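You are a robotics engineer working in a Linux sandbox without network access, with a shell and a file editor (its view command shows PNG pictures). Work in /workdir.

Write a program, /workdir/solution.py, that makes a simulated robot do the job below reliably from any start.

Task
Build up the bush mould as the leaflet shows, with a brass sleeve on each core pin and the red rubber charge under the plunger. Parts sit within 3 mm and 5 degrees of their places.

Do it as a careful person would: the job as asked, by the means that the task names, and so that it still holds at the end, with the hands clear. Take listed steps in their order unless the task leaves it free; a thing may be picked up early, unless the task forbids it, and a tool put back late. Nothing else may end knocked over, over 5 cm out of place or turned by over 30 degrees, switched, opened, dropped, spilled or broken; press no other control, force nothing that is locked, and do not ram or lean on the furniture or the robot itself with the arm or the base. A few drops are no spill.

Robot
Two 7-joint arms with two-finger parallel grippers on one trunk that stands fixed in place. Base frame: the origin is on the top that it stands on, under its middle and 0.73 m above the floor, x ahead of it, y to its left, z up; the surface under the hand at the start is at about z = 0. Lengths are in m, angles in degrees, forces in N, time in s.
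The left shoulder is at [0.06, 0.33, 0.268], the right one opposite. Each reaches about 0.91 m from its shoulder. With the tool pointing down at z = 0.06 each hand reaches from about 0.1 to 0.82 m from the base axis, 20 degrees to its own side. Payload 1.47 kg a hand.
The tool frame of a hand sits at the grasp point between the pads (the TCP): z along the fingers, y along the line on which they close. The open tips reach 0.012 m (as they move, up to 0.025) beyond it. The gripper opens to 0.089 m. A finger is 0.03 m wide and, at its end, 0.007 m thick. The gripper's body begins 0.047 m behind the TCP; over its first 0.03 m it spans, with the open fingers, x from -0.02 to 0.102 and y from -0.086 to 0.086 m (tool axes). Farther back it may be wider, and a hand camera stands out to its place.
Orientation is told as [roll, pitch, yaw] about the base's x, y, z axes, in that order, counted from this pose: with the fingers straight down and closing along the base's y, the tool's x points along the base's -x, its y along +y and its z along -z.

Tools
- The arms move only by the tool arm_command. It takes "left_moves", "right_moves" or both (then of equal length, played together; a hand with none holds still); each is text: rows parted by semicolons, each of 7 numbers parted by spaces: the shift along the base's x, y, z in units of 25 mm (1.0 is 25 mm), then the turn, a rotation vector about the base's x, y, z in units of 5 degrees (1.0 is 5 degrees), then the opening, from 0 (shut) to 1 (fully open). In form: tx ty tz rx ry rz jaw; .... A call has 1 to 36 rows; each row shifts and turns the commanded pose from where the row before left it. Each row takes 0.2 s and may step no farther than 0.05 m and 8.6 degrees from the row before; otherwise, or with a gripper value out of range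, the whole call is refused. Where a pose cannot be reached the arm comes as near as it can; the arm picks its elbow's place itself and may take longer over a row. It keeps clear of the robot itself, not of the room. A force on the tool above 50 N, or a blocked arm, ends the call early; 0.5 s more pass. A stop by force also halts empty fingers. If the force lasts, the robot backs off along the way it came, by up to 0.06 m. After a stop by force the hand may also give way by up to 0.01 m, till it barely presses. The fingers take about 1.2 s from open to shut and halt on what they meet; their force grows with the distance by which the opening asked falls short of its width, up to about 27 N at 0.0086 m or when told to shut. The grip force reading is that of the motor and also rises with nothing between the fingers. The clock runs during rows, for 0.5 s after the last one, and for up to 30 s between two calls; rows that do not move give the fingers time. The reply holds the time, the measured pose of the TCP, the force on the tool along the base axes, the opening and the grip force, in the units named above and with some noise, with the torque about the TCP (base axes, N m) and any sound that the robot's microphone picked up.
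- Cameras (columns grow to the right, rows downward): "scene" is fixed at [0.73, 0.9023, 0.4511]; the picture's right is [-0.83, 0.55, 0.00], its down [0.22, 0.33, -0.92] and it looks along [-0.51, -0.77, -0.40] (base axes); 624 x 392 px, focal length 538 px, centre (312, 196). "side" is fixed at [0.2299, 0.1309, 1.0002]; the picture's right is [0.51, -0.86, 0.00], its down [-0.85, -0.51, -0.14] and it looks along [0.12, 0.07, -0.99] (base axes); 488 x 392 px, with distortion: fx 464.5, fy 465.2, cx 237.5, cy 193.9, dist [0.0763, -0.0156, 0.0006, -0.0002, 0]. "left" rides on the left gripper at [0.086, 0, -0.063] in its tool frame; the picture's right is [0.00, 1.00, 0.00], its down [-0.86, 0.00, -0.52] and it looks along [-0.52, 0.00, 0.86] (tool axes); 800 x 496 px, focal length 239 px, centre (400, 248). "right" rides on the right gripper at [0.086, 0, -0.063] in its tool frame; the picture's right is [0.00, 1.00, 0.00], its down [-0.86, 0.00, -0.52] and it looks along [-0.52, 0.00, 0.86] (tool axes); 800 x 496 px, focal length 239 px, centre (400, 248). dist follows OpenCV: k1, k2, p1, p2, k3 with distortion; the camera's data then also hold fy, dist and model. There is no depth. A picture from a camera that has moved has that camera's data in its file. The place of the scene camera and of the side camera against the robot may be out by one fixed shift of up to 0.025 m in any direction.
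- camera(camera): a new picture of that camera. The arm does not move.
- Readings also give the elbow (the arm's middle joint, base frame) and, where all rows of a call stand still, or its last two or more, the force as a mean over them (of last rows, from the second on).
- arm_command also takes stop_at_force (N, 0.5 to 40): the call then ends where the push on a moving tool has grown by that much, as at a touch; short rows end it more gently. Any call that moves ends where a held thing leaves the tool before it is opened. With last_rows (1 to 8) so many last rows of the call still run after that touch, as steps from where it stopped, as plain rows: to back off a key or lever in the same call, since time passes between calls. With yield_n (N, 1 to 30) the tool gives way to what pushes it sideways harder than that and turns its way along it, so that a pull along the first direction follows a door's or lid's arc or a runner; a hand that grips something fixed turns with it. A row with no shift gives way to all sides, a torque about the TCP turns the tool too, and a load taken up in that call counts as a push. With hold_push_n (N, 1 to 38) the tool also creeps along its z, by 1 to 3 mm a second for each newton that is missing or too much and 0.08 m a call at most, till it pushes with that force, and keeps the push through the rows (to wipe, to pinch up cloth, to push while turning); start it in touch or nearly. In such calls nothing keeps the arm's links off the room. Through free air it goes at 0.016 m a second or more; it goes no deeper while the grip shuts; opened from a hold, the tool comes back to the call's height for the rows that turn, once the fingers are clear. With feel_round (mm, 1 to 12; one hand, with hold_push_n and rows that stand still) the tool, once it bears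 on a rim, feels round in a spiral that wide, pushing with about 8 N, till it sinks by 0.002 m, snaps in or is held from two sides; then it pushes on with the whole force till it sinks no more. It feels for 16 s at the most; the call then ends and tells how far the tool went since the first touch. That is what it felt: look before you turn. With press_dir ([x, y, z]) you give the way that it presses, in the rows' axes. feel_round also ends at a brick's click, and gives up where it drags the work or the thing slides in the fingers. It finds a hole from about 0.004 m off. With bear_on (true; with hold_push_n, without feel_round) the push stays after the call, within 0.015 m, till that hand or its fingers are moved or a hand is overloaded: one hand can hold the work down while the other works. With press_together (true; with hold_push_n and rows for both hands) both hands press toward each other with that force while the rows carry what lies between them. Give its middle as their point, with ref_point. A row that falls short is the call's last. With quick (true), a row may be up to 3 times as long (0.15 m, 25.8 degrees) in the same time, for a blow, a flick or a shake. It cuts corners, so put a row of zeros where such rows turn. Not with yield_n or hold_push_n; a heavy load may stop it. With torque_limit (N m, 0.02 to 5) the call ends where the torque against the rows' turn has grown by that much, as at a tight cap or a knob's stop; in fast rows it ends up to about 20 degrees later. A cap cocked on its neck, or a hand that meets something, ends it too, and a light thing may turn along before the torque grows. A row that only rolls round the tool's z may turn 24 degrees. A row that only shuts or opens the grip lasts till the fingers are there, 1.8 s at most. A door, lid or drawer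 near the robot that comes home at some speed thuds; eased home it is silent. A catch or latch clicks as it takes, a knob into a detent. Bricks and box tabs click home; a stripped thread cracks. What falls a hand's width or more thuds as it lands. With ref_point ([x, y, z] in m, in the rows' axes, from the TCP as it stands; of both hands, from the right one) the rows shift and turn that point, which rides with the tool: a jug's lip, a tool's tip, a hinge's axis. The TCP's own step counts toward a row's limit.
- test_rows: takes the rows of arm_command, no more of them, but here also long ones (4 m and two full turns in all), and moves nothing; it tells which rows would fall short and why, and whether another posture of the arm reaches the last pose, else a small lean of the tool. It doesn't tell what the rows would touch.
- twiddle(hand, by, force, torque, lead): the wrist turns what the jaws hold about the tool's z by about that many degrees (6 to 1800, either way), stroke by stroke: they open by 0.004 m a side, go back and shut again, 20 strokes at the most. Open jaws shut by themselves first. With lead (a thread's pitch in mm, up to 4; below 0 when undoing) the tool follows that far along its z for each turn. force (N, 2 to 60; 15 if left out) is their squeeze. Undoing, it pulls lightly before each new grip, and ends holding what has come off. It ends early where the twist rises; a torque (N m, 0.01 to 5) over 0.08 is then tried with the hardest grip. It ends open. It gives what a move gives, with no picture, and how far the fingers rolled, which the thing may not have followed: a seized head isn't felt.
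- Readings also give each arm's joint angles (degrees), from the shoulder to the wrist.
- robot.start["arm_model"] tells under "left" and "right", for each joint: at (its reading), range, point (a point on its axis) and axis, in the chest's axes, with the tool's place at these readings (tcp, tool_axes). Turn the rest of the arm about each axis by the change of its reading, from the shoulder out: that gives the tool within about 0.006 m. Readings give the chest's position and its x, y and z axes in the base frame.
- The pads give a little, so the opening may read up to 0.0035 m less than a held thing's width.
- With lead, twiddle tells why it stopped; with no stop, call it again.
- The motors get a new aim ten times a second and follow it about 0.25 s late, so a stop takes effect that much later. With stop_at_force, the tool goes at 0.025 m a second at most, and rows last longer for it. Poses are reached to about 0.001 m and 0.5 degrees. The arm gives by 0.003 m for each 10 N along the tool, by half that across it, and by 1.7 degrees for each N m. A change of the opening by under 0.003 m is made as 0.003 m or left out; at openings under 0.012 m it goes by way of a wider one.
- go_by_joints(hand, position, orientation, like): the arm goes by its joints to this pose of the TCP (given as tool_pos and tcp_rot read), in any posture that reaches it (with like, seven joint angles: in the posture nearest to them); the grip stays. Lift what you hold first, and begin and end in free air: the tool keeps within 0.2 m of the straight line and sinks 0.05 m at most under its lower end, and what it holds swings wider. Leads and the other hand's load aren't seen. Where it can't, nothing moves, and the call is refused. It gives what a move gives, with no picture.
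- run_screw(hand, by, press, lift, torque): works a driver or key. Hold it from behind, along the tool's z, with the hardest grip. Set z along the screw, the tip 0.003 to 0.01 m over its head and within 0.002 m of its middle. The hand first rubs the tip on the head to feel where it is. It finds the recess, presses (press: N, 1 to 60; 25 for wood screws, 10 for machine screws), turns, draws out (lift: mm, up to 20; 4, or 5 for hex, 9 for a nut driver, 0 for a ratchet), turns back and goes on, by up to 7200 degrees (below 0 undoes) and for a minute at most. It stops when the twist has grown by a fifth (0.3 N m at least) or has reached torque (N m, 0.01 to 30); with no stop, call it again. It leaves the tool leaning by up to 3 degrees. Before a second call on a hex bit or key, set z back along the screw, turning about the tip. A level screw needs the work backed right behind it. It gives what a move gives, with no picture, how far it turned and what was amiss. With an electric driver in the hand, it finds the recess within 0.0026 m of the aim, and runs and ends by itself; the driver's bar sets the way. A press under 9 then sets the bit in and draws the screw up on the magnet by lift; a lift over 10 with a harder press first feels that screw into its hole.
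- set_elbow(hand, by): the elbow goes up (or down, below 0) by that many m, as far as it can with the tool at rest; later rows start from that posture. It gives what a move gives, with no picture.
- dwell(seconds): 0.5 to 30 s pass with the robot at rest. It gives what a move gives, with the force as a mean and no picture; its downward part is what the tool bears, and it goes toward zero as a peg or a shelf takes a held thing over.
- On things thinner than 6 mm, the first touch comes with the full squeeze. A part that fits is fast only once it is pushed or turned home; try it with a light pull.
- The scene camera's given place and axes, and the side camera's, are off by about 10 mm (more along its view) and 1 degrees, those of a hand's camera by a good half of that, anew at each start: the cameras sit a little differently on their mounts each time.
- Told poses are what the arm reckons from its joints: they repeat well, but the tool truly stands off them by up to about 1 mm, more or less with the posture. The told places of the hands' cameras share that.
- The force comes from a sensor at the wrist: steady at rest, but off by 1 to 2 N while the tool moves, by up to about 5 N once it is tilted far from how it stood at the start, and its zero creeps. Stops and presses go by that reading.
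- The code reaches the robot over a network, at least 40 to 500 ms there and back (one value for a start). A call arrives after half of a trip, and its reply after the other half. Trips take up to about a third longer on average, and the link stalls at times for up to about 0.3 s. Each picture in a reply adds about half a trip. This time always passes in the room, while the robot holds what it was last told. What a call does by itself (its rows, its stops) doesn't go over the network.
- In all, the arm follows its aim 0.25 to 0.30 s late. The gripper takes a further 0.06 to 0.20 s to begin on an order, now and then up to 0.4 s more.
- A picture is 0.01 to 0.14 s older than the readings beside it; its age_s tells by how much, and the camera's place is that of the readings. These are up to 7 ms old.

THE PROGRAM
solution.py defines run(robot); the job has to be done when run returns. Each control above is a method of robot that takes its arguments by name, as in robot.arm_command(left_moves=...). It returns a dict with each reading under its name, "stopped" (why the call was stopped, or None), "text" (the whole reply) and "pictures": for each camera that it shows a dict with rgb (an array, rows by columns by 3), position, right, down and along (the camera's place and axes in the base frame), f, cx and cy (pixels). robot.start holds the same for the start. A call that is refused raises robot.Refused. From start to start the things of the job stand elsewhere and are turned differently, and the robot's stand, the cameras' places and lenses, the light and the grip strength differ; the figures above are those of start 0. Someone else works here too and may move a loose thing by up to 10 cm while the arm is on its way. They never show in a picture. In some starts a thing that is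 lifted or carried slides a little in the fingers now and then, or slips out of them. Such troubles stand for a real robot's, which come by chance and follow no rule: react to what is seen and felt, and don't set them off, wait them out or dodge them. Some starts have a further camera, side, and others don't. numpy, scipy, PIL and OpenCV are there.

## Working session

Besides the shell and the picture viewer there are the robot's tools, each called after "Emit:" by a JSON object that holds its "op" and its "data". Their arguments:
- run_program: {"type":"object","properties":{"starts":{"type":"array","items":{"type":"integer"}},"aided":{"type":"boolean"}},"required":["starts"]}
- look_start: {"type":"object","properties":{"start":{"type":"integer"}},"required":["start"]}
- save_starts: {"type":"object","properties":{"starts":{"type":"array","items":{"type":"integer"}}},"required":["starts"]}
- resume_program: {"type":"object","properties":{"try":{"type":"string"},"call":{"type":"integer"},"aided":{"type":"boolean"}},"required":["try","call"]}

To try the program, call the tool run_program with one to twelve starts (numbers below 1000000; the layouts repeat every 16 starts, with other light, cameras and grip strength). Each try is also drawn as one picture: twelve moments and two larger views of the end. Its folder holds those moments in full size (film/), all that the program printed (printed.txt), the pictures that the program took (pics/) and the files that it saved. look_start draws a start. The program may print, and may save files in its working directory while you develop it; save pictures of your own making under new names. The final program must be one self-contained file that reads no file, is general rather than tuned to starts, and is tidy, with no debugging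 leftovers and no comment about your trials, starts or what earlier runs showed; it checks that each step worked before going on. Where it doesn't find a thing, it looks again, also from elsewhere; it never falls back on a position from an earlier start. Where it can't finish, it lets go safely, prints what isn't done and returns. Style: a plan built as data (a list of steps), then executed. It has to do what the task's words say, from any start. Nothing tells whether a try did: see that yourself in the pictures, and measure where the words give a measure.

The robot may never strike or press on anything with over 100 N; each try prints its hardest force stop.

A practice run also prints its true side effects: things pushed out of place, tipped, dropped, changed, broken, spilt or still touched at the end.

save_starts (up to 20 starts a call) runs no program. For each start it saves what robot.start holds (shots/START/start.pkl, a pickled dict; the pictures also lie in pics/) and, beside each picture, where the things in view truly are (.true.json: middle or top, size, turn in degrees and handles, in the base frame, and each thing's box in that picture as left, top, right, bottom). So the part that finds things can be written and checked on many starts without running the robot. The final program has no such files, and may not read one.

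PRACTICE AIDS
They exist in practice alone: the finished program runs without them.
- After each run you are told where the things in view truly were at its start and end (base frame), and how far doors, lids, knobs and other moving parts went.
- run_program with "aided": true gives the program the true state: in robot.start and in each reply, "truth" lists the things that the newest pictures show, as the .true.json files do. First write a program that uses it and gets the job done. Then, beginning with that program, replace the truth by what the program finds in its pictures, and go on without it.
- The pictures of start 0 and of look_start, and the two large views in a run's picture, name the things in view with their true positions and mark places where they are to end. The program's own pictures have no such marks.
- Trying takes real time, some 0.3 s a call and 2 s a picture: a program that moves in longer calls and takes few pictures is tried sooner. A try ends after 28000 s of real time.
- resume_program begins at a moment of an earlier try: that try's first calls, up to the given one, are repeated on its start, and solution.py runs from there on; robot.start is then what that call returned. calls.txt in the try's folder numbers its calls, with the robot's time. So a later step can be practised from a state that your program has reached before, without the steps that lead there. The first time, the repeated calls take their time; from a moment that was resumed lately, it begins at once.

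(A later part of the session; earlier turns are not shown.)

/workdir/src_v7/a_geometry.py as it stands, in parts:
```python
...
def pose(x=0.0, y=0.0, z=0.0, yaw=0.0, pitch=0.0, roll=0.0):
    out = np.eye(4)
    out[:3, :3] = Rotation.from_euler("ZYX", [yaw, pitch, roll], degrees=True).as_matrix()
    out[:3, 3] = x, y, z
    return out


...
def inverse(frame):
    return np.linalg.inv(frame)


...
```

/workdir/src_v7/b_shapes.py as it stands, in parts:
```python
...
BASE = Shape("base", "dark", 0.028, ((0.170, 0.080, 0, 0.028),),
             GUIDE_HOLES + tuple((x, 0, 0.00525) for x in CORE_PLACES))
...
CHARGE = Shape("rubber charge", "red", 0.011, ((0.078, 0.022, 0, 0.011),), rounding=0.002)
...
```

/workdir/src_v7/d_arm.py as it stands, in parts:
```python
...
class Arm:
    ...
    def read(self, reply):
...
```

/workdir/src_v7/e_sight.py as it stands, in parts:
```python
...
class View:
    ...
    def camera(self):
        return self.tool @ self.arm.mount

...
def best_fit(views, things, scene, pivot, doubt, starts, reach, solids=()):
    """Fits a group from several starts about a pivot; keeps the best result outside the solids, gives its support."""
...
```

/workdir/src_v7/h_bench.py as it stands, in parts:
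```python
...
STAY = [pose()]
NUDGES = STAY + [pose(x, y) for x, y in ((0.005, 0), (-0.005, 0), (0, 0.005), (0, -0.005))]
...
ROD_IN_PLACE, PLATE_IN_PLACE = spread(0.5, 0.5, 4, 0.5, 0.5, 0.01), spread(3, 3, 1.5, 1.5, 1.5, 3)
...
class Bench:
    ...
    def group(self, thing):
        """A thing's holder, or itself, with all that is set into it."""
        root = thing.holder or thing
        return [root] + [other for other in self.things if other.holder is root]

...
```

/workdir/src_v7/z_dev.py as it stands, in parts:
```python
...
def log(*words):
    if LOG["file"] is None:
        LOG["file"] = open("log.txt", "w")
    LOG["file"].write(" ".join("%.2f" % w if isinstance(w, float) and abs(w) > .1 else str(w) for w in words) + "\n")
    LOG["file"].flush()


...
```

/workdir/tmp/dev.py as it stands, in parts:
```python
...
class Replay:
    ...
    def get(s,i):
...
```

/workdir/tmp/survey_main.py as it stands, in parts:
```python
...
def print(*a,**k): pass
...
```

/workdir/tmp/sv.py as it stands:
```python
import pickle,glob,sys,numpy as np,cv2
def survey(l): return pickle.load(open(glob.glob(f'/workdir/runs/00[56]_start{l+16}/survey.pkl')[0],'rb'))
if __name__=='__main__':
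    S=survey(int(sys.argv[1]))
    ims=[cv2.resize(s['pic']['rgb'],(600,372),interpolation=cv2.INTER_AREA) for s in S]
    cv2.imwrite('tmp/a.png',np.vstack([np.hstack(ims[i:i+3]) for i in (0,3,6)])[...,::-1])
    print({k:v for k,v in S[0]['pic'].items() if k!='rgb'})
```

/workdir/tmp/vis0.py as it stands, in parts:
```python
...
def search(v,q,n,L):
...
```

```bash
cd /workdir && L=runs/029_start1003/log.txt; n=$(grep -n "done: guide pin 2" $L | cut -d: -f1); m=$(grep -n "done: cavity plate" $L | cut -d: -f1); sed -n "${n},${m}p" $L | grep -v "^    view" | cut -c1-175
```

```text
==== done: guide pin 2
grip left 0.04857160190727139 (0.0 0.0 17.0 | 0.0 0.0 0.0) 0.054 0.068 0
    489.5 l (541.4 391.7 122.8 | -126.6 -0.2 -0.2) F[0.6, 0.1, -0.1] T[-0.03, 0.08, 0.01] w68.5 g0 j[-9, 122, 44] 
seen cavity plate 0.75 (541.2 393.0 0.0 | 53.2 0.0 0.0) moved 1.2
    493.5 l (541.3 393.0 62.2 | -126.7 0.0 0.2) F[0.8, 0.5, 0.0] T[-0.08, 0.12, 0.01] w68.5 g0 j[-8, 125, 43] 
seen cavity plate 0.80 (541.1 392.9 0.0 | 53.2 0.0 0.0) moved 0.2
    497.3 l (541.3 392.6 32.0 | -126.7 0.0 0.1) F[0.6, 0.5, 0.1] T[-0.07, 0.09, 0.01] w68.5 g0 j[-8, 125, 42] 
at pick (-0.1 0.3 -0.7 | -0.1 0.0 -0.1)
seen cavity plate 0.81 (540.9 392.5 -0.0 | 53.1 0.0 0.0) moved 0.5
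    499.8 l (541.1 393.0 32.1 | -126.7 0.0 0.1) F[-1.1, 0.4, 3.2] T[-0.08, 0.32, 0.01] w53.9 g28 j[-8, 125, 42] 
    502.8 l (541.0 392.7 130.5 | -126.7 -0.1 0.2) F[0.3, 0.4, -5.0] T[-0.06, 0.04, 0.0] w53.9 g28 j[-9, 122, 44] 
hold (0.79, '(-0.5 0.4 0.9 | 0.1 0.2 -0.0)') (0.79, '(-0.6 0.4 0.9 | 0.1 0.2 -0.1)') (0.79, '(-0.6 0.4 0.9 | 0.1 0.2 -0.1)')
   true-est [-1.2, -0.8, 1.2] tilt true 0 est 0.2
    506.7 l (423.8 174.0 129.6 | -151.0 -0.1 -0.4) F[0.3, 0.5, -5.2] T[-0.08, 0.04, 0.0] w53.9 g27 j[6, 140, 52] 
hold (0.83, '(-0.5 0.4 0.9 | 0.1 0.2 -0.0)') (0.83, '(-0.6 0.4 0.9 | 0.1 0.2 -0.0)') (0.83, '(-0.6 0.4 0.9 | 0.1 0.2 -0.0)')
   true-est [-0.7, -0.6, 0.4] tilt true 0 est 0.4
    510.0 l (337.0 330.5 130.0 | -151.1 -0.3 0.1) F[0.7, 0.1, -5.0] T[-0.03, 0.1, 0.01] w53.9 g27 j[-7, 162, 32] 
hold (0.85, '(-0.5 0.4 0.8 | 0.1 0.2 -0.0)') (0.85, '(-0.6 0.4 0.9 | 0.1 0.2 -0.0)') (0.85, '(-0.6 0.4 0.9 | 0.1 0.2 -0.0)')
   true-est [-0.6, -1.4, 0.7] tilt true 0 est 0.1
seen base 0.77 (380.8 251.7 0.0 | 29.2 0.0 0.0) moved 0.7
    512.9 l (380.7 252.1 130.4 | -151.1 -0.3 0.1) F[0.7, 0.5, -5.2] T[-0.08, 0.1, 0.0] w53.9 g28 j[1, 153, 42] 
    514.7 l (380.7 252.3 117.7 | -150.6 -0.3 0.0) F[0.6, 0.3, -5.1] T[-0.05, 0.08, 0.0] w53.9 g28 j[1, 154, 42] 
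hold (0.87, '(-0.5 0.4 0.8 | 0.1 0.2 -0.0)') (0.88, '(-0.6 0.4 0.9 | 0.1 0.2 -0.0)') (0.88, '(-0.6 0.4 0.9 | 0.1 0.2 0.0)')
   true-est [-0.7, -0.5, 0.4] tilt true 0 est 0.1
    517.3 l (380.8 252.3 108.7 | -151.1 0.1 0.3) F[0.4, 0.6, -5.1] T[-0.09, 0.05, 0.01] w53.9 g27 j[1, 155, 42] 
at mouth (0.2 -0.1 -0.4 | 0.2 0.3 -0.3)
    524.4 l (381.1 252.5 66.3 | -151.1 0.1 0.3) F[0.8, 0.2, -5.0] T[-0.03, 0.11, 0.01] w53.9 g28 j[1, 157, 42] stopped in row 31 (left hand): the force on the tool changed by 
underside at 8 0.035
    525.9 l (381.3 252.4 66.2 | -151.1 0.1 0.3) F[0.7, 0.2, -5.2] T[-0.03, 0.09, 0.0] w53.9 g28 j[1, 157, 42] stopped in row 4 (left hand): the force on the tool changed by as
underside at 8 0.0349
    543.3 l (379.6 252.2 64.7 | -153.1 1.5 1.4) F[-1.8, -2.4, 2.7] T[0.02, 0.11, 0.2] w53.9 g28 j[2, 159, 40] 
underside at None 0.0334
    544.9 l (379.4 252.4 64.6 | -152.9 1.5 1.2) F[0.2, -2.3, -1.9] T[-0.03, 0.01, 0.18] w53.9 g28 j[2, 159, 40] stopped in row 4 (left hand): the force on the tool changed by 
underside at 12 0.0333
    546.8 l (379.4 252.4 64.6 | -152.9 1.4 1.2) F[-0.4, -0.1, -1.5] T[-0.11, 0.17, 0.01] w53.9 g28 j[2, 159, 40] stopped in row 6 (left hand): the force on the tool changed by
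underside at 16 0.0333
SETBACK it doesn't go in
    549.4 l (379.8 253.8 132.1 | -153.5 1.4 1.4) F[0.4, 0.4, -4.9] T[-0.07, 0.05, 0.0] w53.9 g28 j[2, 155, 39] 
    555.7 l (337.5 329.5 129.7 | 29.3 0.0 -0.1) F[0.7, 0.9, -5.2] T[-0.14, 0.11, 0.0] w53.9 g28 j[-36, 162, -130] 
hold (0.36, '(-0.0 -1.1 -0.2 | 0.7 -0.3 0.0)') (0.7, '(-0.2 0.3 -3.9 | 0.4 -1.2 -0.2)') (0.7, '(-0.2 0.3 -3.8 | 0.4 -1.2 -0.3)')
SLID 1 7.51
   true-est [-0.8, 0.8, -0.2] tilt true 2 est 1.3
    558.2 l (336.8 329.7 141.5 | 29.3 0.0 -0.1) F[0.4, 0.5, -4.9] T[-0.08, 0.06, 0.0] w53.9 g28 j[-35, 160, -130] 
elbow
    559.9 l (336.9 329.8 141.6 | 29.3 0.0 0.0) F[0.5, 0.1, -5.3] T[-0.01, 0.07, 0.0] w53.9 g28 j[-23, 161, -137] 
    562.5 l (424.5 172.3 134.4 | 28.5 0.9 0.4) F[0.5, 0.6, -5.0] T[-0.08, 0.07, 0.01] w53.9 g27 j[-8, 139, -128] 
hold (0.62, '(-0.0 0.1 -0.0 | -0.0 0.0 -0.1)') (0.62, '(0.0 0.1 -0.0 | -0.0 0.0 -0.3)') (0.62, '(0.0 0.1 -0.0 | -0.0 0.0 -0.3)')
   true-est [0.2, 0.4, 0.4] tilt true 0 est 0.3
seen base 0.84 (379.7 250.2 0.0 | 28.0 0.0 0.0) moved 3.7
    565.4 l (379.6 249.9 134.6 | 27.8 1.6 0.2) F[0.0, 0.3, -5.6] T[-0.04, 0.02, 0.01] w53.9 g27 j[-13, 152, -135] 
    567.2 l (380.7 250.0 122.0 | 27.8 0.9 0.4) F[0.7, 0.6, -5.5] T[-0.09, 0.11, 0.0] w53.9 g28 j[-12, 153, -135] 
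hold (0.79, '(0.0 0.0 -0.0 | -0.1 -0.0 -0.2)') (0.79, '(0.0 0.0 -0.0 | -0.1 -0.0 -0.4)') (0.79, '(0.0 0.0 -0.0 | -0.1 -0.0 -0.4)')
   true-est [0.2, 0.8, 0.0] tilt true 1 est 0.3
    569.8 l (379.5 250.2 113.0 | 27.3 1.3 0.6) F[0.4, 0.3, -5.3] T[-0.05, 0.06, 0.01] w53.9 g28 j[-13, 154, -135] 
    571.6 l (380.2 249.6 113.1 | 27.5 1.2 0.3) F[0.6, 0.5, -4.7] T[-0.08, 0.08, 0.0] w53.9 g28 j[-13, 154, -135] 
at mouth (-0.1 -0.4 -0.1 | 0.1 -0.0 0.1)
    579.4 l (379.5 250.6 64.9 | 27.6 1.2 0.3) F[0.3, 1.2, -5.4] T[-0.08, 0.02, 0.02] w53.9 g28 j[-14, 156, -137] stopped in row 35 (left hand): the force on the tool changed b
underside at 8 0.0289
before release (0.0 0.8 0.9 | -0.0 -0.0 -0.1)
    581.0 l (380.3 249.6 64.8 | 27.6 1.2 0.3) F[0.3, 0.4, 0.1] T[-0.05, 0.05, 0.01] w63.5 g0 j[-14, 156, -137] 
    583.8 l (379.8 249.4 104.5 | 27.6 1.2 0.3) F[0.7, 0.2, -0.5] T[-0.04, 0.11, 0.01] w63.5 g0 j[-13, 154, -136] 
seen base 0.81 (379.2 251.1 0.0 | 28.0 0.0 0.0) moved 1.0
in socket cavity plate (-0.1 -0.8 0.4 | 0.0 -0.0 -0.4) 0.85
    586.3 l (379.6 250.3 123.4 | 27.6 1.2 0.3) F[0.6, 0.6, -0.6] T[-0.09, 0.08, 0.0] w63.5 g0 j[-13, 153, -135] 
==== done: cavity plate
```

```bash
cd /workdir && python - <<'EOF'
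import glob,re
for d in sorted(glob.glob('runs/019*')+glob.glob('runs/025*')+glob.glob('runs/029*')):
    out=[];cur=[]
    for l in open(d+'/log.txt'):
        if l.startswith('underside at'): cur.append(l.split()[2][0]+':%.1f'%(float(l.split()[3])*1000))
        if l.startswith('==== done'):
            t=l[11:].strip()
            if len(cur)>1 or t in('cavity plate','transfer pot','plunger'): out.append(t[-7:]+' '+','.join(cur))
            cur=[]
    print(d[5:],' | '.join(out))
EOF
grep -n "underside" -B1 runs/029_start1011/log.txt | tail -3 | cut -c1-150; awk '$2>=517 && $2<=544' runs/029_start1003/calls.txt
```

```text
019_start48 e pin 2 8:13.3,8:12.6 | y plate 8:28.1 | fer pot 8:54.0 | plunger 8:76.1,8:76.0,N:70.3
019_start49 y plate 8:28.6 | fer pot 8:54.3 | plunger 8:70.7
019_start51 y plate 8:28.6 | fer pot 8:54.3 | plunger 8:70.9
019_start55 y plate 8:28.5 | fer pot 8:53.9 | plunger 8:73.3
019_start57 y plate 8:28.6 | fer pot 8:54.3 | plunger 8:70.8
019_start62 y plate 8:28.7 | fer pot 8:54.0
025_start50 y plate 8:28.9 | fer pot 8:54.4 | plunger 8:70.7
025_start52 y plate 8:28.6 | fer pot 8:54.0 | plunger 8:70.3
025_start54 y plate 8:28.5 | fer pot 8:54.1 | plunger 8:70.9
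025_start61 y plate 8:28.5 | fer pot 8:53.9 | plunger 8:70.7
025_start62 y plate 8:28.4 | fer pot 8:54.0 | plunger 8:70.6
029_start1003 e pin 1 8:11.5,8:11.5 | y plate 8:35.0,8:34.9,N:33.4,1:33.3,1:33.3,8:28.9 | fer pot 8:54.0 | plunger 8:70.8
029_start1011 y plate 8:28.8 | fer pot 8:54.3 | plunger 8:70.8
--
577-    603.4 l (481.5 206.3 109.3 | -141.0 -0.1 0.3) F[-1.0, 0.5, -0.7] T[-0.04, -0.01, 0.0] w42.1 g28 j[7, 133, 56] stopped in row 11 (left hand): t
578:underside at 8 0.0708
247 517.3 s arm_command
248 524.4 s arm_command
249 525.9 s arm_command
250 543.3 s arm_command
```

```bash
cd /workdir && cat > solution.py <<'EOF'
import numpy as np
def run(robot):
    def show(tag, r):
        print(tag, np.round(np.array(r["left_tool_pos"])*1000,1), r["left_tcp_rot"], r["left_ft_force"], r["left_ft_torque"], (r["stopped"] or "")[:18])
    def truth():
        t = robot.camera(camera="left")["truth"]; t = t.get("things", []) if isinstance(t, dict) else t
        print([(x["name"][-7:], x["centre"], x["yaw"], x["tilt"]) for x in t if x["name"] in ("transfer pot", "mould plunger", "rubber charge")])
    def move(x, y, z, n, **k):
        return robot.arm_command(left_moves=";".join([f"{x/25/n} {y/25/n} {z/25/n} 0 0 0 0"]*n + ["0 0 0 0 0 0 0"]*2), **k)
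    show("start", robot.start); truth()
    top = np.array(robot.start["left_tool_pos"])*1000
    a = np.radians(-140); X = np.array([np.cos(a), np.sin(a)]); Y = np.array([-X[1], X[0]])
    r = robot.start
    for x, y in ((0, 0), (1.2, 0), (-1.2, 0), (0, 1.2), (0, -1.2), (2.4, 0), (-2.4, 0)):
        p = np.array(r["left_tool_pos"])*1000
        r = move(0, 0, top[2]-p[2], 2)
        p = np.array(r["left_tool_pos"])*1000
        r = move(*(top[:2] + x*X + y*Y - p[:2]), 0, 2)
        show(f"over {x} {y}", r)
        r = move(0, 0, -7, 14, stop_at_force=3); show("   down", r)
    truth()
EOF
```

```text
(no output)
```

Emit:
{"op": "resume_program", "data": {"try": "028_start1011", "call": 316, "aided": true}}

```text
start 1011: the program ran to its end; ended at 649 s after 23 calls; force stops 0; side effects: tm ram is still touched; picture: runs/030_start1011/film.png
truly, at the start (base frame, m): mould base middle [0.482, 0.206, 0.014], turned -140.0 degrees; core pin middle [0.417, 0.063, 0.026], turned 86.0 degrees; core pin middle [0.375, 0.066, 0.026], turned 86.0 degrees; core pin middle [0.333, 0.069, 0.026], turned 86.0 degrees; guide pin middle [0.4, 0.018, 0.036], turned 86.0 degrees; guide pin middle [0.344, 0.022, 0.036], turned 86.0 degrees; brass sleeve middle [0.355, 0.134, 0.013], turned -12.0 degrees; brass sleeve middle [0.226, 0.074, 0.013], turned -95.0 degrees; brass sleeve middle [0.292, 0.154, 0.013], turned -74.0 degrees; cavity plate middle [0.67, 0.201, 0.013], turned -93.0 degrees; transfer pot middle [0.618, -0.097, 0.012], turned -5.0 degrees; rubber charge middle [0.475, -0.062, 0.006], turned 140.0 degrees; mould plunger middle [0.546, 0.041, 0.014], turned -1.0 degrees; pin block middle [0.374, 0.043, 0.009], turned 176.0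 degrees; mould leaflet middle [0.59, -0.279, 0.133], turned -179.0 degrees
truly, at the end (base frame, m): mould base middle [0.482, 0.206, 0.014], turned -140.0 degrees; core pin middle [0.456, 0.184, 0.032], turned 145.0 degrees; core pin middle [0.482, 0.206, 0.032], turned 134.0 degrees; core pin middle [0.509, 0.228, 0.032], turned 145.0 degrees; guide pin middle [0.429, 0.162, 0.042], turned 84.0 degrees; guide pin middle [0.536, 0.25, 0.042], turned 144.0 degrees; brass sleeve middle [0.456, 0.184, 0.041], turned 61.0 degrees; brass sleeve middle [0.509, 0.228, 0.041], turned 6.0 degrees; brass sleeve middle [0.483, 0.206, 0.041], turned -4.0 degrees; cavity plate middle [0.482, 0.206, 0.041], turned 39.0 degrees; transfer pot middle [0.482, 0.206, 0.066], turned 39.0 degrees; rubber charge middle [0.482, 0.206, 0.066], turned -140.0 degrees; mould plunger middle [0.485, 0.209, 0.091], turned 39.0 degrees; pin block middle [0.373, 0.043, 0.009], turned 176.0 degrees; rubber puck middle [0.9, 0.125, 0.006], turned 90.0 degrees; mould leaflet middle [0.59, -0.279, 0.133], turned -179.0 degrees
start [482.4 207.2 118.7] [0.1, 0.1, -140.9] [-0.1, 0.1, -1.8] [-0.03, -0.01, 0.02] 
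[('fer pot', [0.482, 0.206, 0.066], 39.0, 0), (' charge', [0.482, 0.206, 0.066], -140.0, 0), ('plunger', [0.484, 0.208, 0.094], 39.0, 0)]
over 0 0 [482.4 207.2 118.8] [0.1, 0.1, -140.9] [-0.1, 0.4, -1.5] [-0.06, 0.0, 0.02] 
   down [482.5 207.  116.3] [0.1, 0.1, -140.9] [-0.5, 0.0, -0.8] [-0.01, -0.05, 0.02] stopped in row 11 
over 1.2 0 [481.6 207.  118.4] [0.1, 0.1, -140.9] [-0.3, 0.4, -2.1] [-0.07, -0.03, 0.02] 
   down [481.5 206.1 114.5] [0.1, 0.1, -140.9] [-0.4, 0.4, -1.8] [-0.06, -0.06, 0.02] stopped in row 11 
over -1.2 0 [483.5 208.2 119.2] [0.1, 0.1, -140.9] [-0.7, 0.3, -2.1] [-0.05, -0.09, 0.02] 
   down [483.2 208.4 116.2] [0.1, 0.1, -140.9] [-0.3, 0.4, -1.3] [-0.07, -0.03, 0.01] stopped in row 10 
over 0 1.2 [482.8 205.9 118.5] [0.1, 0.1, -140.9] [-0.2, 0.4, -2.1] [-0.07, -0.02, 0.0] 
   down [482.6 205.9 115.5] [0.1, 0.1, -140.9] [-0.3, 0.7, -2.0] [-0.12, -0.03, 0.02] stopped in row 10 
over 0 -1.2 [481.9 207.9 119. ] [0.1, 0.1, -140.9] [-0.3, 0.1, -2.0] [-0.03, -0.05, 0.02] 
   down [482.2 207.8 116.1] [0.1, 0.1, -140.9] [-0.5, 0.2, -1.0] [-0.03, -0.04, 0.01] stopped in row 10 
over 2.4 0 [480.1 206.3 118.5] [0.1, 0.1, -140.9] [-0.2, 0.3, -1.9] [-0.05, -0.02, 0.01] 
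   down [480.7 205.9 111.7] [0.1, 0.1, -140.9] [0.1, 0.3, -1.6] [-0.07, -0.04, 0.03] 
over -2.4 0 [483.9 208.4 118.5] [0.1, 0.1, -140.9] [-0.4, 0.5, -2.2] [-0.07, -0.05, 0.01] 
   down [484.1 208.4 116. ] [0.1, 0.1, -140.9] [-0.5, 0.5, -1.2] [-0.08, -0.06, 0.01] stopped in row 10 
[('fer pot', [0.482, 0.206, 0.066], 39.0, 0), (' charge', [0.482, 0.206, 0.066], -140.0, 0), ('plunger', [0.485, 0.209, 0.091], 39.0, 0)]
```

```bash
cd /workdir && for d in 029_start1011 019_start55 019_start48; do echo == $d; L=runs/$d/log.txt; n=$(grep -n "done: transfer pot" $L | cut -d: -f1); sed -n "$((n-4)),\$p" $L | grep -E "seen (base|plunger)|true-est|at mouth|at pick|underside|done|in socket|^hold" | sed -E 's/^(hold \([^)]*\)).*/\1/' | cut -c1-95 | awk '/done: rubber/{p=1} p||/seen base|socket/' | head -22; done
```

```text
== 029_start1011
seen base 0.89 (481.7 206.1 -0.0 | 39.6 0.0 0.0) moved 0.8
in socket transfer pot (0.2 0.0 1.4 | -0.4 -0.5 -0.1) 0.87
seen base 0.90 (481.4 206.0 -0.0 | 39.7 0.0 0.0) moved 0.4
seen base 0.93 (481.5 206.1 -0.0 | 39.7 0.0 0.0) moved 0.3
seen base 0.90 (481.2 205.9 0.0 | 39.6 0.0 0.0) moved 0.3
seen base 0.90 (481.2 206.0 0.0 | 39.6 0.0 0.0) moved 0.1
in socket rubber charge (1.1 0.5 0.2 | -0.2 0.5 -0.1) 0.80 (1.2 0.5 0.2 | -0.2 0.5 -0.1) 0.80
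==== done: rubber charge
seen plunger 0.74 (545.1 40.9 -0.0 | -0.5 0.0 0.0) moved 0.6
seen plunger 0.69 (544.9 41.2 0.0 | -0.3 0.0 0.0) moved 0.6
at pick (0.3 0.3 -0.3 | 0.3 -0.2 -0.4)
seen plunger 0.66 (545.1 41.1 0.0 | -0.7 0.0 0.0) moved 0.6
hold (0.84, '(0.1 0.0 -0.1 | 0.2 0.0 -0.1)
   true-est [0.6, -0.0, -0.3] tilt true 0 est 0.2
hold (0.83, '(0.1 -0.0 -0.2 | 0.0 -0.1 -0.1)
   true-est [0.6, -0.2, -0.8] tilt true 0 est 0.1
hold (0.81, '(-0.0 0.1 -0.0 | -0.1 0.0 -0.1)
   true-est [0.6, 0.3, 0.1] tilt true 0 est 0.1
seen base 0.85 (481.6 205.9 0.0 | 39.5 0.0 0.0) moved 0.5
hold (0.82, '(0.0 0.0 -0.1 | -0.0 -0.1 -0.1)
   true-est [1.0, 0.3, -0.1] tilt true 0 est 0.1
at mouth (0.1 -0.3 0.6 | -0.0 0.1 -0.2)
== 019_start55
seen base 0.85 (509.1 -26.5 0.0 | 99.1 0.0 0.0) moved 1.0
in socket transfer pot (0.6 -0.5 0.1 | 0.1 0.1 -0.1) 0.86
seen base 0.91 (508.5 -26.7 0.0 | 98.8 0.0 0.0) moved 1.0
seen base 0.91 (508.6 -26.3 0.0 | 98.8 0.0 0.0) moved 0.4
seen base 0.85 (508.6 -26.2 0.0 | 98.8 0.0 0.0) moved 0.2
seen base 0.93 (508.7 -26.5 0.0 | 98.8 0.0 0.0) moved 0.3
in socket rubber charge (-1.2 -0.6 -1.6 | 1.3 -0.2 -0.1) 0.55
seen base 0.84 (508.5 -26.7 0.0 | 98.8 0.0 0.0) moved 0.3
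in socket rubber charge (-0.7 -0.4 1.0 | 1.2 -0.2 0.0) 0.76
seen base 0.85 (508.6 -26.7 0.0 | 98.9 0.0 0.0) moved 0.1
in socket rubber charge (-0.6 -0.5 0.9 | 1.3 -0.1 -0.1) 0.76
==== done: rubber charge
seen plunger 0.65 (664.4 130.4 0.0 | 30.1 0.0 0.0) moved 1.3
seen plunger 0.68 (664.5 130.4 0.0 | 30.0 0.0 0.0) moved 0.1
at pick (0.3 0.4 0.2 | 0.1 0.2 -0.0)
seen plunger 0.78 (663.9 130.2 0.0 | 30.1 0.0 0.0) moved 0.7
hold (0.85, '(0.0 -0.1 -0.0 | 0.0 -0.1 -0.0)
   true-est [0.8, 0.3, 0.1] tilt true 0 est 0.1
hold (0.82, '(0.1 -0.0 -0.1 | 0.0 -0.1 -0.0)
   true-est [1.8, 0.3, -0.7] tilt true 0 est 0.4
hold (0.85, '(0.0 -0.1 0.0 | 0.1 0.0 -0.0)
   true-est [1.4, 0.2, -0.2] tilt true 0 est 0.3
== 019_start48
seen base 0.76 (283.2 316.7 0.0 | 66.5 0.0 0.0) moved 0.5
in socket transfer pot (0.4 -0.1 0.1 | 0.1 -0.2 -0.2) 0.89
seen base 0.81 (283.0 316.9 0.0 | 66.5 0.0 0.0) moved 0.3
seen base 0.82 (283.1 317.0 0.0 | 66.5 0.0 0.0) moved 0.1
seen base 0.84 (283.1 317.0 0.0 | 66.4 0.0 0.0) moved 0.2
seen base 0.84 (283.1 316.9 -0.0 | 66.4 0.0 0.0) moved 0.2
in socket rubber charge (-0.7 0.3 -1.0 | 0.2 0.2 -0.2) 0.89
==== done: rubber charge
seen plunger 0.65 (398.0 461.3 -0.0 | 3.0 0.0 0.0) moved 2.0
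seen plunger 0.62 (397.9 460.8 0.0 | 3.7 0.0 0.0) moved 1.3
at pick (0.2 0.6 -0.7 | -0.1 0.0 0.0)
seen plunger 0.70 (397.5 461.2 -0.0 | 3.8 0.0 0.0) moved 0.6
hold (0.85, '(0.0 -0.4 -0.1 | -0.1 0.1 0.1)
   true-est [0.8, 0.1, 0.1] tilt true 0 est 0.2
hold (0.25, '(0.0 1.3 -0.1 | -0.1 -0.0 0.0)
   true-est [0.9, 0.5, -0.4] tilt true 0 est 0.2
hold (0.85, '(0.0 -0.0 -0.0 | -0.1 -0.0 0.0)
   true-est [1.2, 0.3, -0.6] tilt true 0 est 0.4
seen base 0.85 (283.4 316.9 -0.0 | 66.3 0.0 0.0) moved 0.4
hold (0.88, '(-0.0 0.3 0.0 | -0.5 -0.1 -0.0)
   true-est [1.1, -0.1, -0.4] tilt true 0 est 0.3
at mouth (0.2 0.3 0.1 | 0.2 0.1 0.2)
```

```bash
cd /workdir && cat > tmp/t80.py <<'EOF'
import glob,re,numpy as np,collections,sys
S=collections.defaultdict(list)
for d in sorted(sum((glob.glob('runs/'+a+'*') for a in sys.argv[1:]),[])):
    cur=[];rows=[]
    for l in open(d+'/log.txt'):
        if l.startswith('grip'): cur=[]
        if 'true-est' in l: cur.append(eval(re.search(r'\[.*?\]',l).group(0)))
        if l.startswith('==== done') and cur: S[re.sub(r' \d','',l[11:].strip())].append(np.mean(cur,0))
for k,v in S.items():
    v=np.array(v);print(k,len(v),'mean',v.mean(0).round(2),'sd',v.std(0).round(2), v[:,0].round(1).tolist() if k=='plunger' else '')
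EOF
python tmp/t80.py 019 025 029; cat tmp/dev.py | head -60
```

```text
core pin 39 mean [ 1.11  0.25 -0.18] sd [0.62 0.48 0.23] 
sleeve 39 mean [ 0.82  0.12 -0.28] sd [0.52 0.53 0.24] 
guide pin 26 mean [ 0.76  0.31 -0.12] sd [0.71 0.54 0.23] 
cavity plate 13 mean [-0.1   0.25  0.51] sd [0.39 0.46 0.22] 
transfer pot 13 mean [0.05 0.15 0.15] sd [0.45 0.61 0.14] 
rubber charge 12 mean [ 0.4   0.25 -0.04] sd [0.49 0.44 0.26] 
plunger 12 mean [ 0.51  0.11 -0.34] sd [0.55 0.48 0.11] [1.0, 0.2, 0.5, 1.3, 1.2, 1.0, 0.7, -0.3, -0.3, -0.1, 0.1, 0.7]
import sys,pickle,glob,time,types
sys.path.insert(0,'/workdir/tmp')
from plot import things as truth_things
from sv import survey
def log_reply(*a): pass
def log_view(v,p): v.rgb=p['rgb']
def log(*a): pass
def log_sightings(*a): pass
def show(f): return ""
for f in sorted(glob.glob('/workdir/src/[a-h]_*.py')): exec(compile(open(f).read(),f,'exec'))
np.set_printoptions(precision=3,suppress=True,linewidth=170)
NAMES={'mould base':BASE,'cavity plate':PLATE,'transfer pot':POT,'rubber charge':CHARGE,'mould plunger':PLUNGER,'mould leaflet':LEAFLET,'pin block':BLOCK,'brass sleeve':SLEEVE,'core pin':CORE_PIN,'guide pin':GUIDE_PIN}
def true_scene(l):
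    out=[]
    for t in truth_things(l):
        if t['name'] in NAMES:
            s=NAMES[t['name']];yaw=t['yaw']
            out.append(Thing(s,pose(*t['centre'][:2],t['foot_top_z'][0],yaw)))
    return out
def survey_views(l):
    arm=types.SimpleNamespace(mount=np.eye(4),held=None,hold=None);V=[]
    for s in survey(l):
        arm.mount=inverse(s['tool'])@camera_pose(s['pic']);arm.tool=s['tool'];arm.load=None;arm.opening=s['opening'];V.append(View(s['pic'],arm));V[-1].rgb=s['pic']['rgb']
    return arm,V
def draw(v,things,scene=(),k=2):
    im=cv2.resize(v.rgb,None,fx=k,fy=k,interpolation=cv2.INTER_CUBIC)
    for t in things:
        P,q,n,dk=v.visible_edges(t,scene)
        for p,d in zip(q,dk): cv2.circle(im,tuple(((p+.5)*k*16-8).astype(int)),12,(255,0,255) if d else (0,255,0),-1,cv2.LINE_AA,4)
    return im
def mstr(m): return f"{m[:3,3]*1000} {Rotation.from_matrix(m[:3,:3]).as_rotvec(degrees=True)}"
SH={s.name:s for s in NAMES.values()}
class Replay:
    def __init__(s,run):
        s.dir=glob.glob(f'/workdir/runs/*{run}')[-1];s.meta=pickle.load(open(s.dir+'/views.pkl','rb'))
        s.files=sorted((f for f in glob.glob(s.dir+'/pics/*.png') if not f.split('/')[-1].startswith('000_')),key=lambda f:int(f.split('/')[-1].split('_')[0]))
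    def get(s,i):
        m=s.meta[i];arm=types.SimpleNamespace(mount=m['lens']@m['mount'] if 'lens' in m else m['mount'],tool=m['tool'] if 'tool' in m else camera_pose(m['pic'])@inverse(m['lens']),load=None,opening=m['opening'],name=m['arm'],held=None,hold=None)
        v=View(dict(m['pic'],rgb=cv2.imread(s.files[i])[...,::-1].copy()),arm);sc=[];held=None
        for n,p,h,hd in m['scene']:
            sc.append(Thing(SH[n],p,h))
            if hd: held=sc[-1];held.pose=v.tool@m['hold']
        for t in sc: t.holder=next((o for o in sc if o.shape.name==t.holder),None)
        if held: arm.held=held;arm.hold=m['hold'];v.load=Thing(held.shape,held.pose)
        return v,sc,held
def crop(im,k=2,box=(230,60,570,400)): return im[box[1]*k:box[3]*k,box[0]*k:box[2]*k]
def tile(ims,n,path='/workdir/tmp/a.png'):
    ims=list(ims)
    while len(ims)%n: ims.append(0*ims[0])
    cv2.imwrite(path,np.vstack([np.hstack(ims[i:i+n]) for i in range(0,len(ims),n)])[...,::-1])
def show(f): return "(%.1f %.1f %.1f | %.1f %.1f %.1f)" % (*f[:3,3]*1000,*Rotation.from_matrix(f[:3,:3]).as_euler("ZYX",degrees=True))
```

```bash
cd /workdir && cat > solution.py <<'EOF'
import numpy as np
def run(robot):
    def show(tag, r):
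        print(tag, r["time_s"], np.round(np.array(r["left_tool_pos"])*1000,1), r["left_tcp_rot"], r["left_ft_force"], r["left_ft_torque"], (r["stopped"] or "")[:60])
    def truth():
        t = robot.camera(camera="left")["truth"]; t = t.get("things", []) if isinstance(t, dict) else t
        print([(x["name"][-5:], x["centre"], x["yaw"], x["tilt"]) for x in t if x["name"] in ("cavity plate", "mould base", "guide pin")])
    show("start", robot.start); truth()
    still = "0 0 0 0 0 0 0"
    for push in (6, 10):
        show("yield", robot.arm_command(left_moves=";".join([still]*12), hold_push_n=push, yield_n=2, press_dir=[0, 0, -1])); truth()
    show("open", robot.arm_command(left_moves=";".join(["0 0 0 0 0 0 0.72"]*6))); truth()
EOF
```

```text
(no output)
```

Emit:
{"op": "resume_program", "data": {"try": "029_start1003", "call": 249, "aided": true}}

```text
start 1003: the program ran to its end; ended at 537 s after 7 calls; force stops 0; side effects: none; picture: runs/031_start1003/film.png
truly, at the start (base frame, m): mould base middle [0.38, 0.252, 0.014], turned 29.0 degrees; core pin middle [0.311, 0.128, 0.026], turned 131.0 degrees; core pin middle [0.279, 0.101, 0.026], turned 131.0 degrees; core pin middle [0.248, 0.073, 0.026], turned 131.0 degrees; guide pin middle [0.331, 0.084, 0.036], turned 131.0 degrees; guide pin middle [0.288, 0.047, 0.036], turned 131.0 degrees; brass sleeve middle [0.489, 0.185, 0.013], turned -124.0 degrees; brass sleeve middle [0.095, 0.155, 0.013], turned -171.0 degrees; brass sleeve middle [0.422, 0.072, 0.013], turned -64.0 degrees; cavity plate middle [0.54, 0.393, 0.013], turned -127.0 degrees; transfer pot middle [0.615, 0.273, 0.012], turned -126.0 degrees; rubber charge middle [0.355, 0.377, 0.006], turned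 -163.0 degrees; mould plunger middle [0.433, 0.538, 0.014], turned -108.0 degrees; mould leaflet middle [0.657, 0.055, 0.133], turned -133.0 degrees; pin block middle [0.295, 0.083, 0.009], turned -139.0 degrees; rubber puck middle [0.583, 0.548, 0.006], turned 135.0 degrees
truly, at the end (base frame, m): mould base middle [0.38, 0.252, 0.014], turned 29.0 degrees; core pin middle [0.35, 0.236, 0.032], turned 152.0 degrees; core pin middle [0.38, 0.252, 0.032], turned 180.0 degrees; core pin middle [0.41, 0.269, 0.032], turned 167.0 degrees; guide pin middle [0.319, 0.219, 0.042], turned 133.0 degrees; guide pin middle [0.44, 0.286, 0.042], turned 179.0 degrees; brass sleeve middle [0.351, 0.236, 0.041], turned -84.0 degrees; brass sleeve middle [0.41, 0.269, 0.041], turned -67.0 degrees; brass sleeve middle [0.38, 0.252, 0.041], turned -10.0 degrees; cavity plate middle [0.38, 0.253, 0.041], turned -151.0 degrees; transfer pot middle [0.615, 0.273, 0.012], turned -126.0 degrees; rubber charge middle [0.355, 0.377, 0.006], turned -163.0 degrees; mould plunger middle [0.433, 0.538, 0.014], turned -108.0 degrees; pin block middle [0.294, 0.083, 0.009], turned -139.0 degrees; mould leaflet middle [0.657, 0.055, 0.133], turned -133.0 degrees; rubber puck middle [0.626, 0.506, 0.006], turned 135.0 degrees
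start 525.9 [381.1 252.4  66.3] [0.3, 0.1, -151.1] [0.7, 0.2, -5.2] [-0.03, 0.09, 0.0] stopped in row 4 (left hand): the force on the tool changed 
[(' base', [0.38, 0.252, 0.014], 29.0, 0), ('e pin', [0.32, 0.219, 0.042], 134.0, 0), ('e pin', [0.44, 0.286, 0.042], 179.0, 0), ('plate', [0.381, 0.252, 0.041], -151.0, 0)]
yield 529.5 [380.8 252.7  66.1] [0.3, 0.2, -151.1] [0.9, 1.0, -0.8] [-0.01, 0.03, 0.04] 
[(' base', [0.38, 0.252, 0.014], 29.0, 0), ('e pin', [0.32, 0.219, 0.042], 134.0, 0), ('e pin', [0.44, 0.286, 0.042], 179.0, 0), ('plate', [0.38, 0.253, 0.041], -151.0, 0)]
yield 533.2 [381.3 252.6  66. ] [0.1, 0.0, -151.1] [-0.3, 1.3, 4.8] [0.13, -0.04, -0.01] 
[(' base', [0.38, 0.252, 0.014], 29.0, 0), ('e pin', [0.32, 0.219, 0.042], 134.0, 0), ('e pin', [0.44, 0.286, 0.042], 179.0, 0), ('plate', [0.38, 0.253, 0.041], -151.0, 0)]
open 536.7 [380.7 252.7  66. ] [0.1, -0.1, -151.0] [0.6, 0.5, 0.0] [-0.07, 0.09, 0.0] 
[(' base', [0.38, 0.252, 0.014], 29.0, 0), ('e pin', [0.319, 0.219, 0.042], 133.0, 0), ('e pin', [0.44, 0.286, 0.042], 179.0, 0), ('plate', [0.38, 0.253, 0.041], -151.0, 0)]
```

```bash
cd /workdir && cat > tmp/t81.py <<'EOF'
exec(open('/workdir/tmp/dev.py').read())
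for d in sorted(glob.glob('/workdir/runs/019*')+glob.glob('/workdir/runs/025*')+glob.glob('/workdir/runs/029*')):
    R=Replay(d.split('/')[-1])
    idx=[i for i,m in enumerate(R.meta) if any(n=='plunger' and hd for n,p,h,hd in m['scene'])]
    if len(idx)<4: continue
    i=idx[-4:]
    V=[R.get(k)[0] for k in i[1:3]];v,sc,held=R.get(i[3])
    sc=[t for t in sc if t is not held]
    base=next(t for t in sc if t.shape is BASE);ch=next(t for t in sc if t.shape is CHARGE);was=ch.pose;out=[]
    place=base.pose@pose(z=0.06)
    for starts in (STAY,NUDGES[1:]):
        ch.pose=place;s=best_fit(V,[ch],sc,place,PLATE_IN_PLACE,starts,5.0);out.append("%s %.2f"%(show(inverse(was)@ch.pose),s))
    print(d[-9:],*out)
EOF
python tmp/t81.py
```

```text
9_start48 (1.6 -0.1 0.8 | 0.1 -0.2 0.0) 0.80 (1.6 -0.0 0.7 | 0.1 -0.2 0.1) 0.80
9_start49 (1.0 -0.1 1.0 | -0.1 0.1 -0.0) 0.58 (-1.5 -0.1 1.0 | -0.1 0.1 -0.0) 0.82
9_start51 (0.4 -0.0 1.1 | 0.2 0.0 -0.0) 0.81 (0.4 -0.0 1.1 | 0.2 0.0 -0.1) 0.81
9_start55 (0.1 -0.2 0.6 | -0.2 0.1 -0.0) 0.76 (0.1 -0.2 0.6 | -0.2 0.0 -0.1) 0.78
9_start57 (-0.8 -0.2 1.2 | 0.3 -0.3 -0.0) 0.58 (3.7 -0.2 1.3 | 0.3 -0.0 0.0) 0.76
5_start50 (1.1 -0.2 0.6 | -0.1 0.2 -0.0) 0.86 (1.1 -0.2 0.6 | -0.1 0.2 0.0) 0.86
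5_start52 (0.0 0.2 0.4 | 0.1 -0.0 -0.0) 0.86 (0.0 0.2 0.4 | 0.1 -0.0 0.0) 0.86
5_start54 (0.4 -0.3 0.3 | -0.3 -0.1 -0.0) 0.71 (0.4 -0.3 0.3 | -0.3 -0.2 -0.1) 0.72
5_start61 (-0.4 -0.0 0.6 | -0.0 0.0 0.0) 0.90 (-0.4 -0.0 0.6 | -0.0 0.0 -0.0) 0.88
5_start62 (0.0 -0.0 0.2 | 0.0 0.0 -0.1) 0.89 (0.1 -0.0 0.2 | 0.0 0.1 -0.1) 0.89
start1003 (-0.0 -0.0 0.7 | -0.4 -0.1 -0.1) 0.81 (-0.0 -0.0 0.7 | -0.4 -0.1 -0.1) 0.81
start1011 (0.2 -0.0 0.5 | 0.1 0.2 -0.0) 0.75 (0.1 -0.0 0.5 | 0.1 0.2 0.0) 0.75
```

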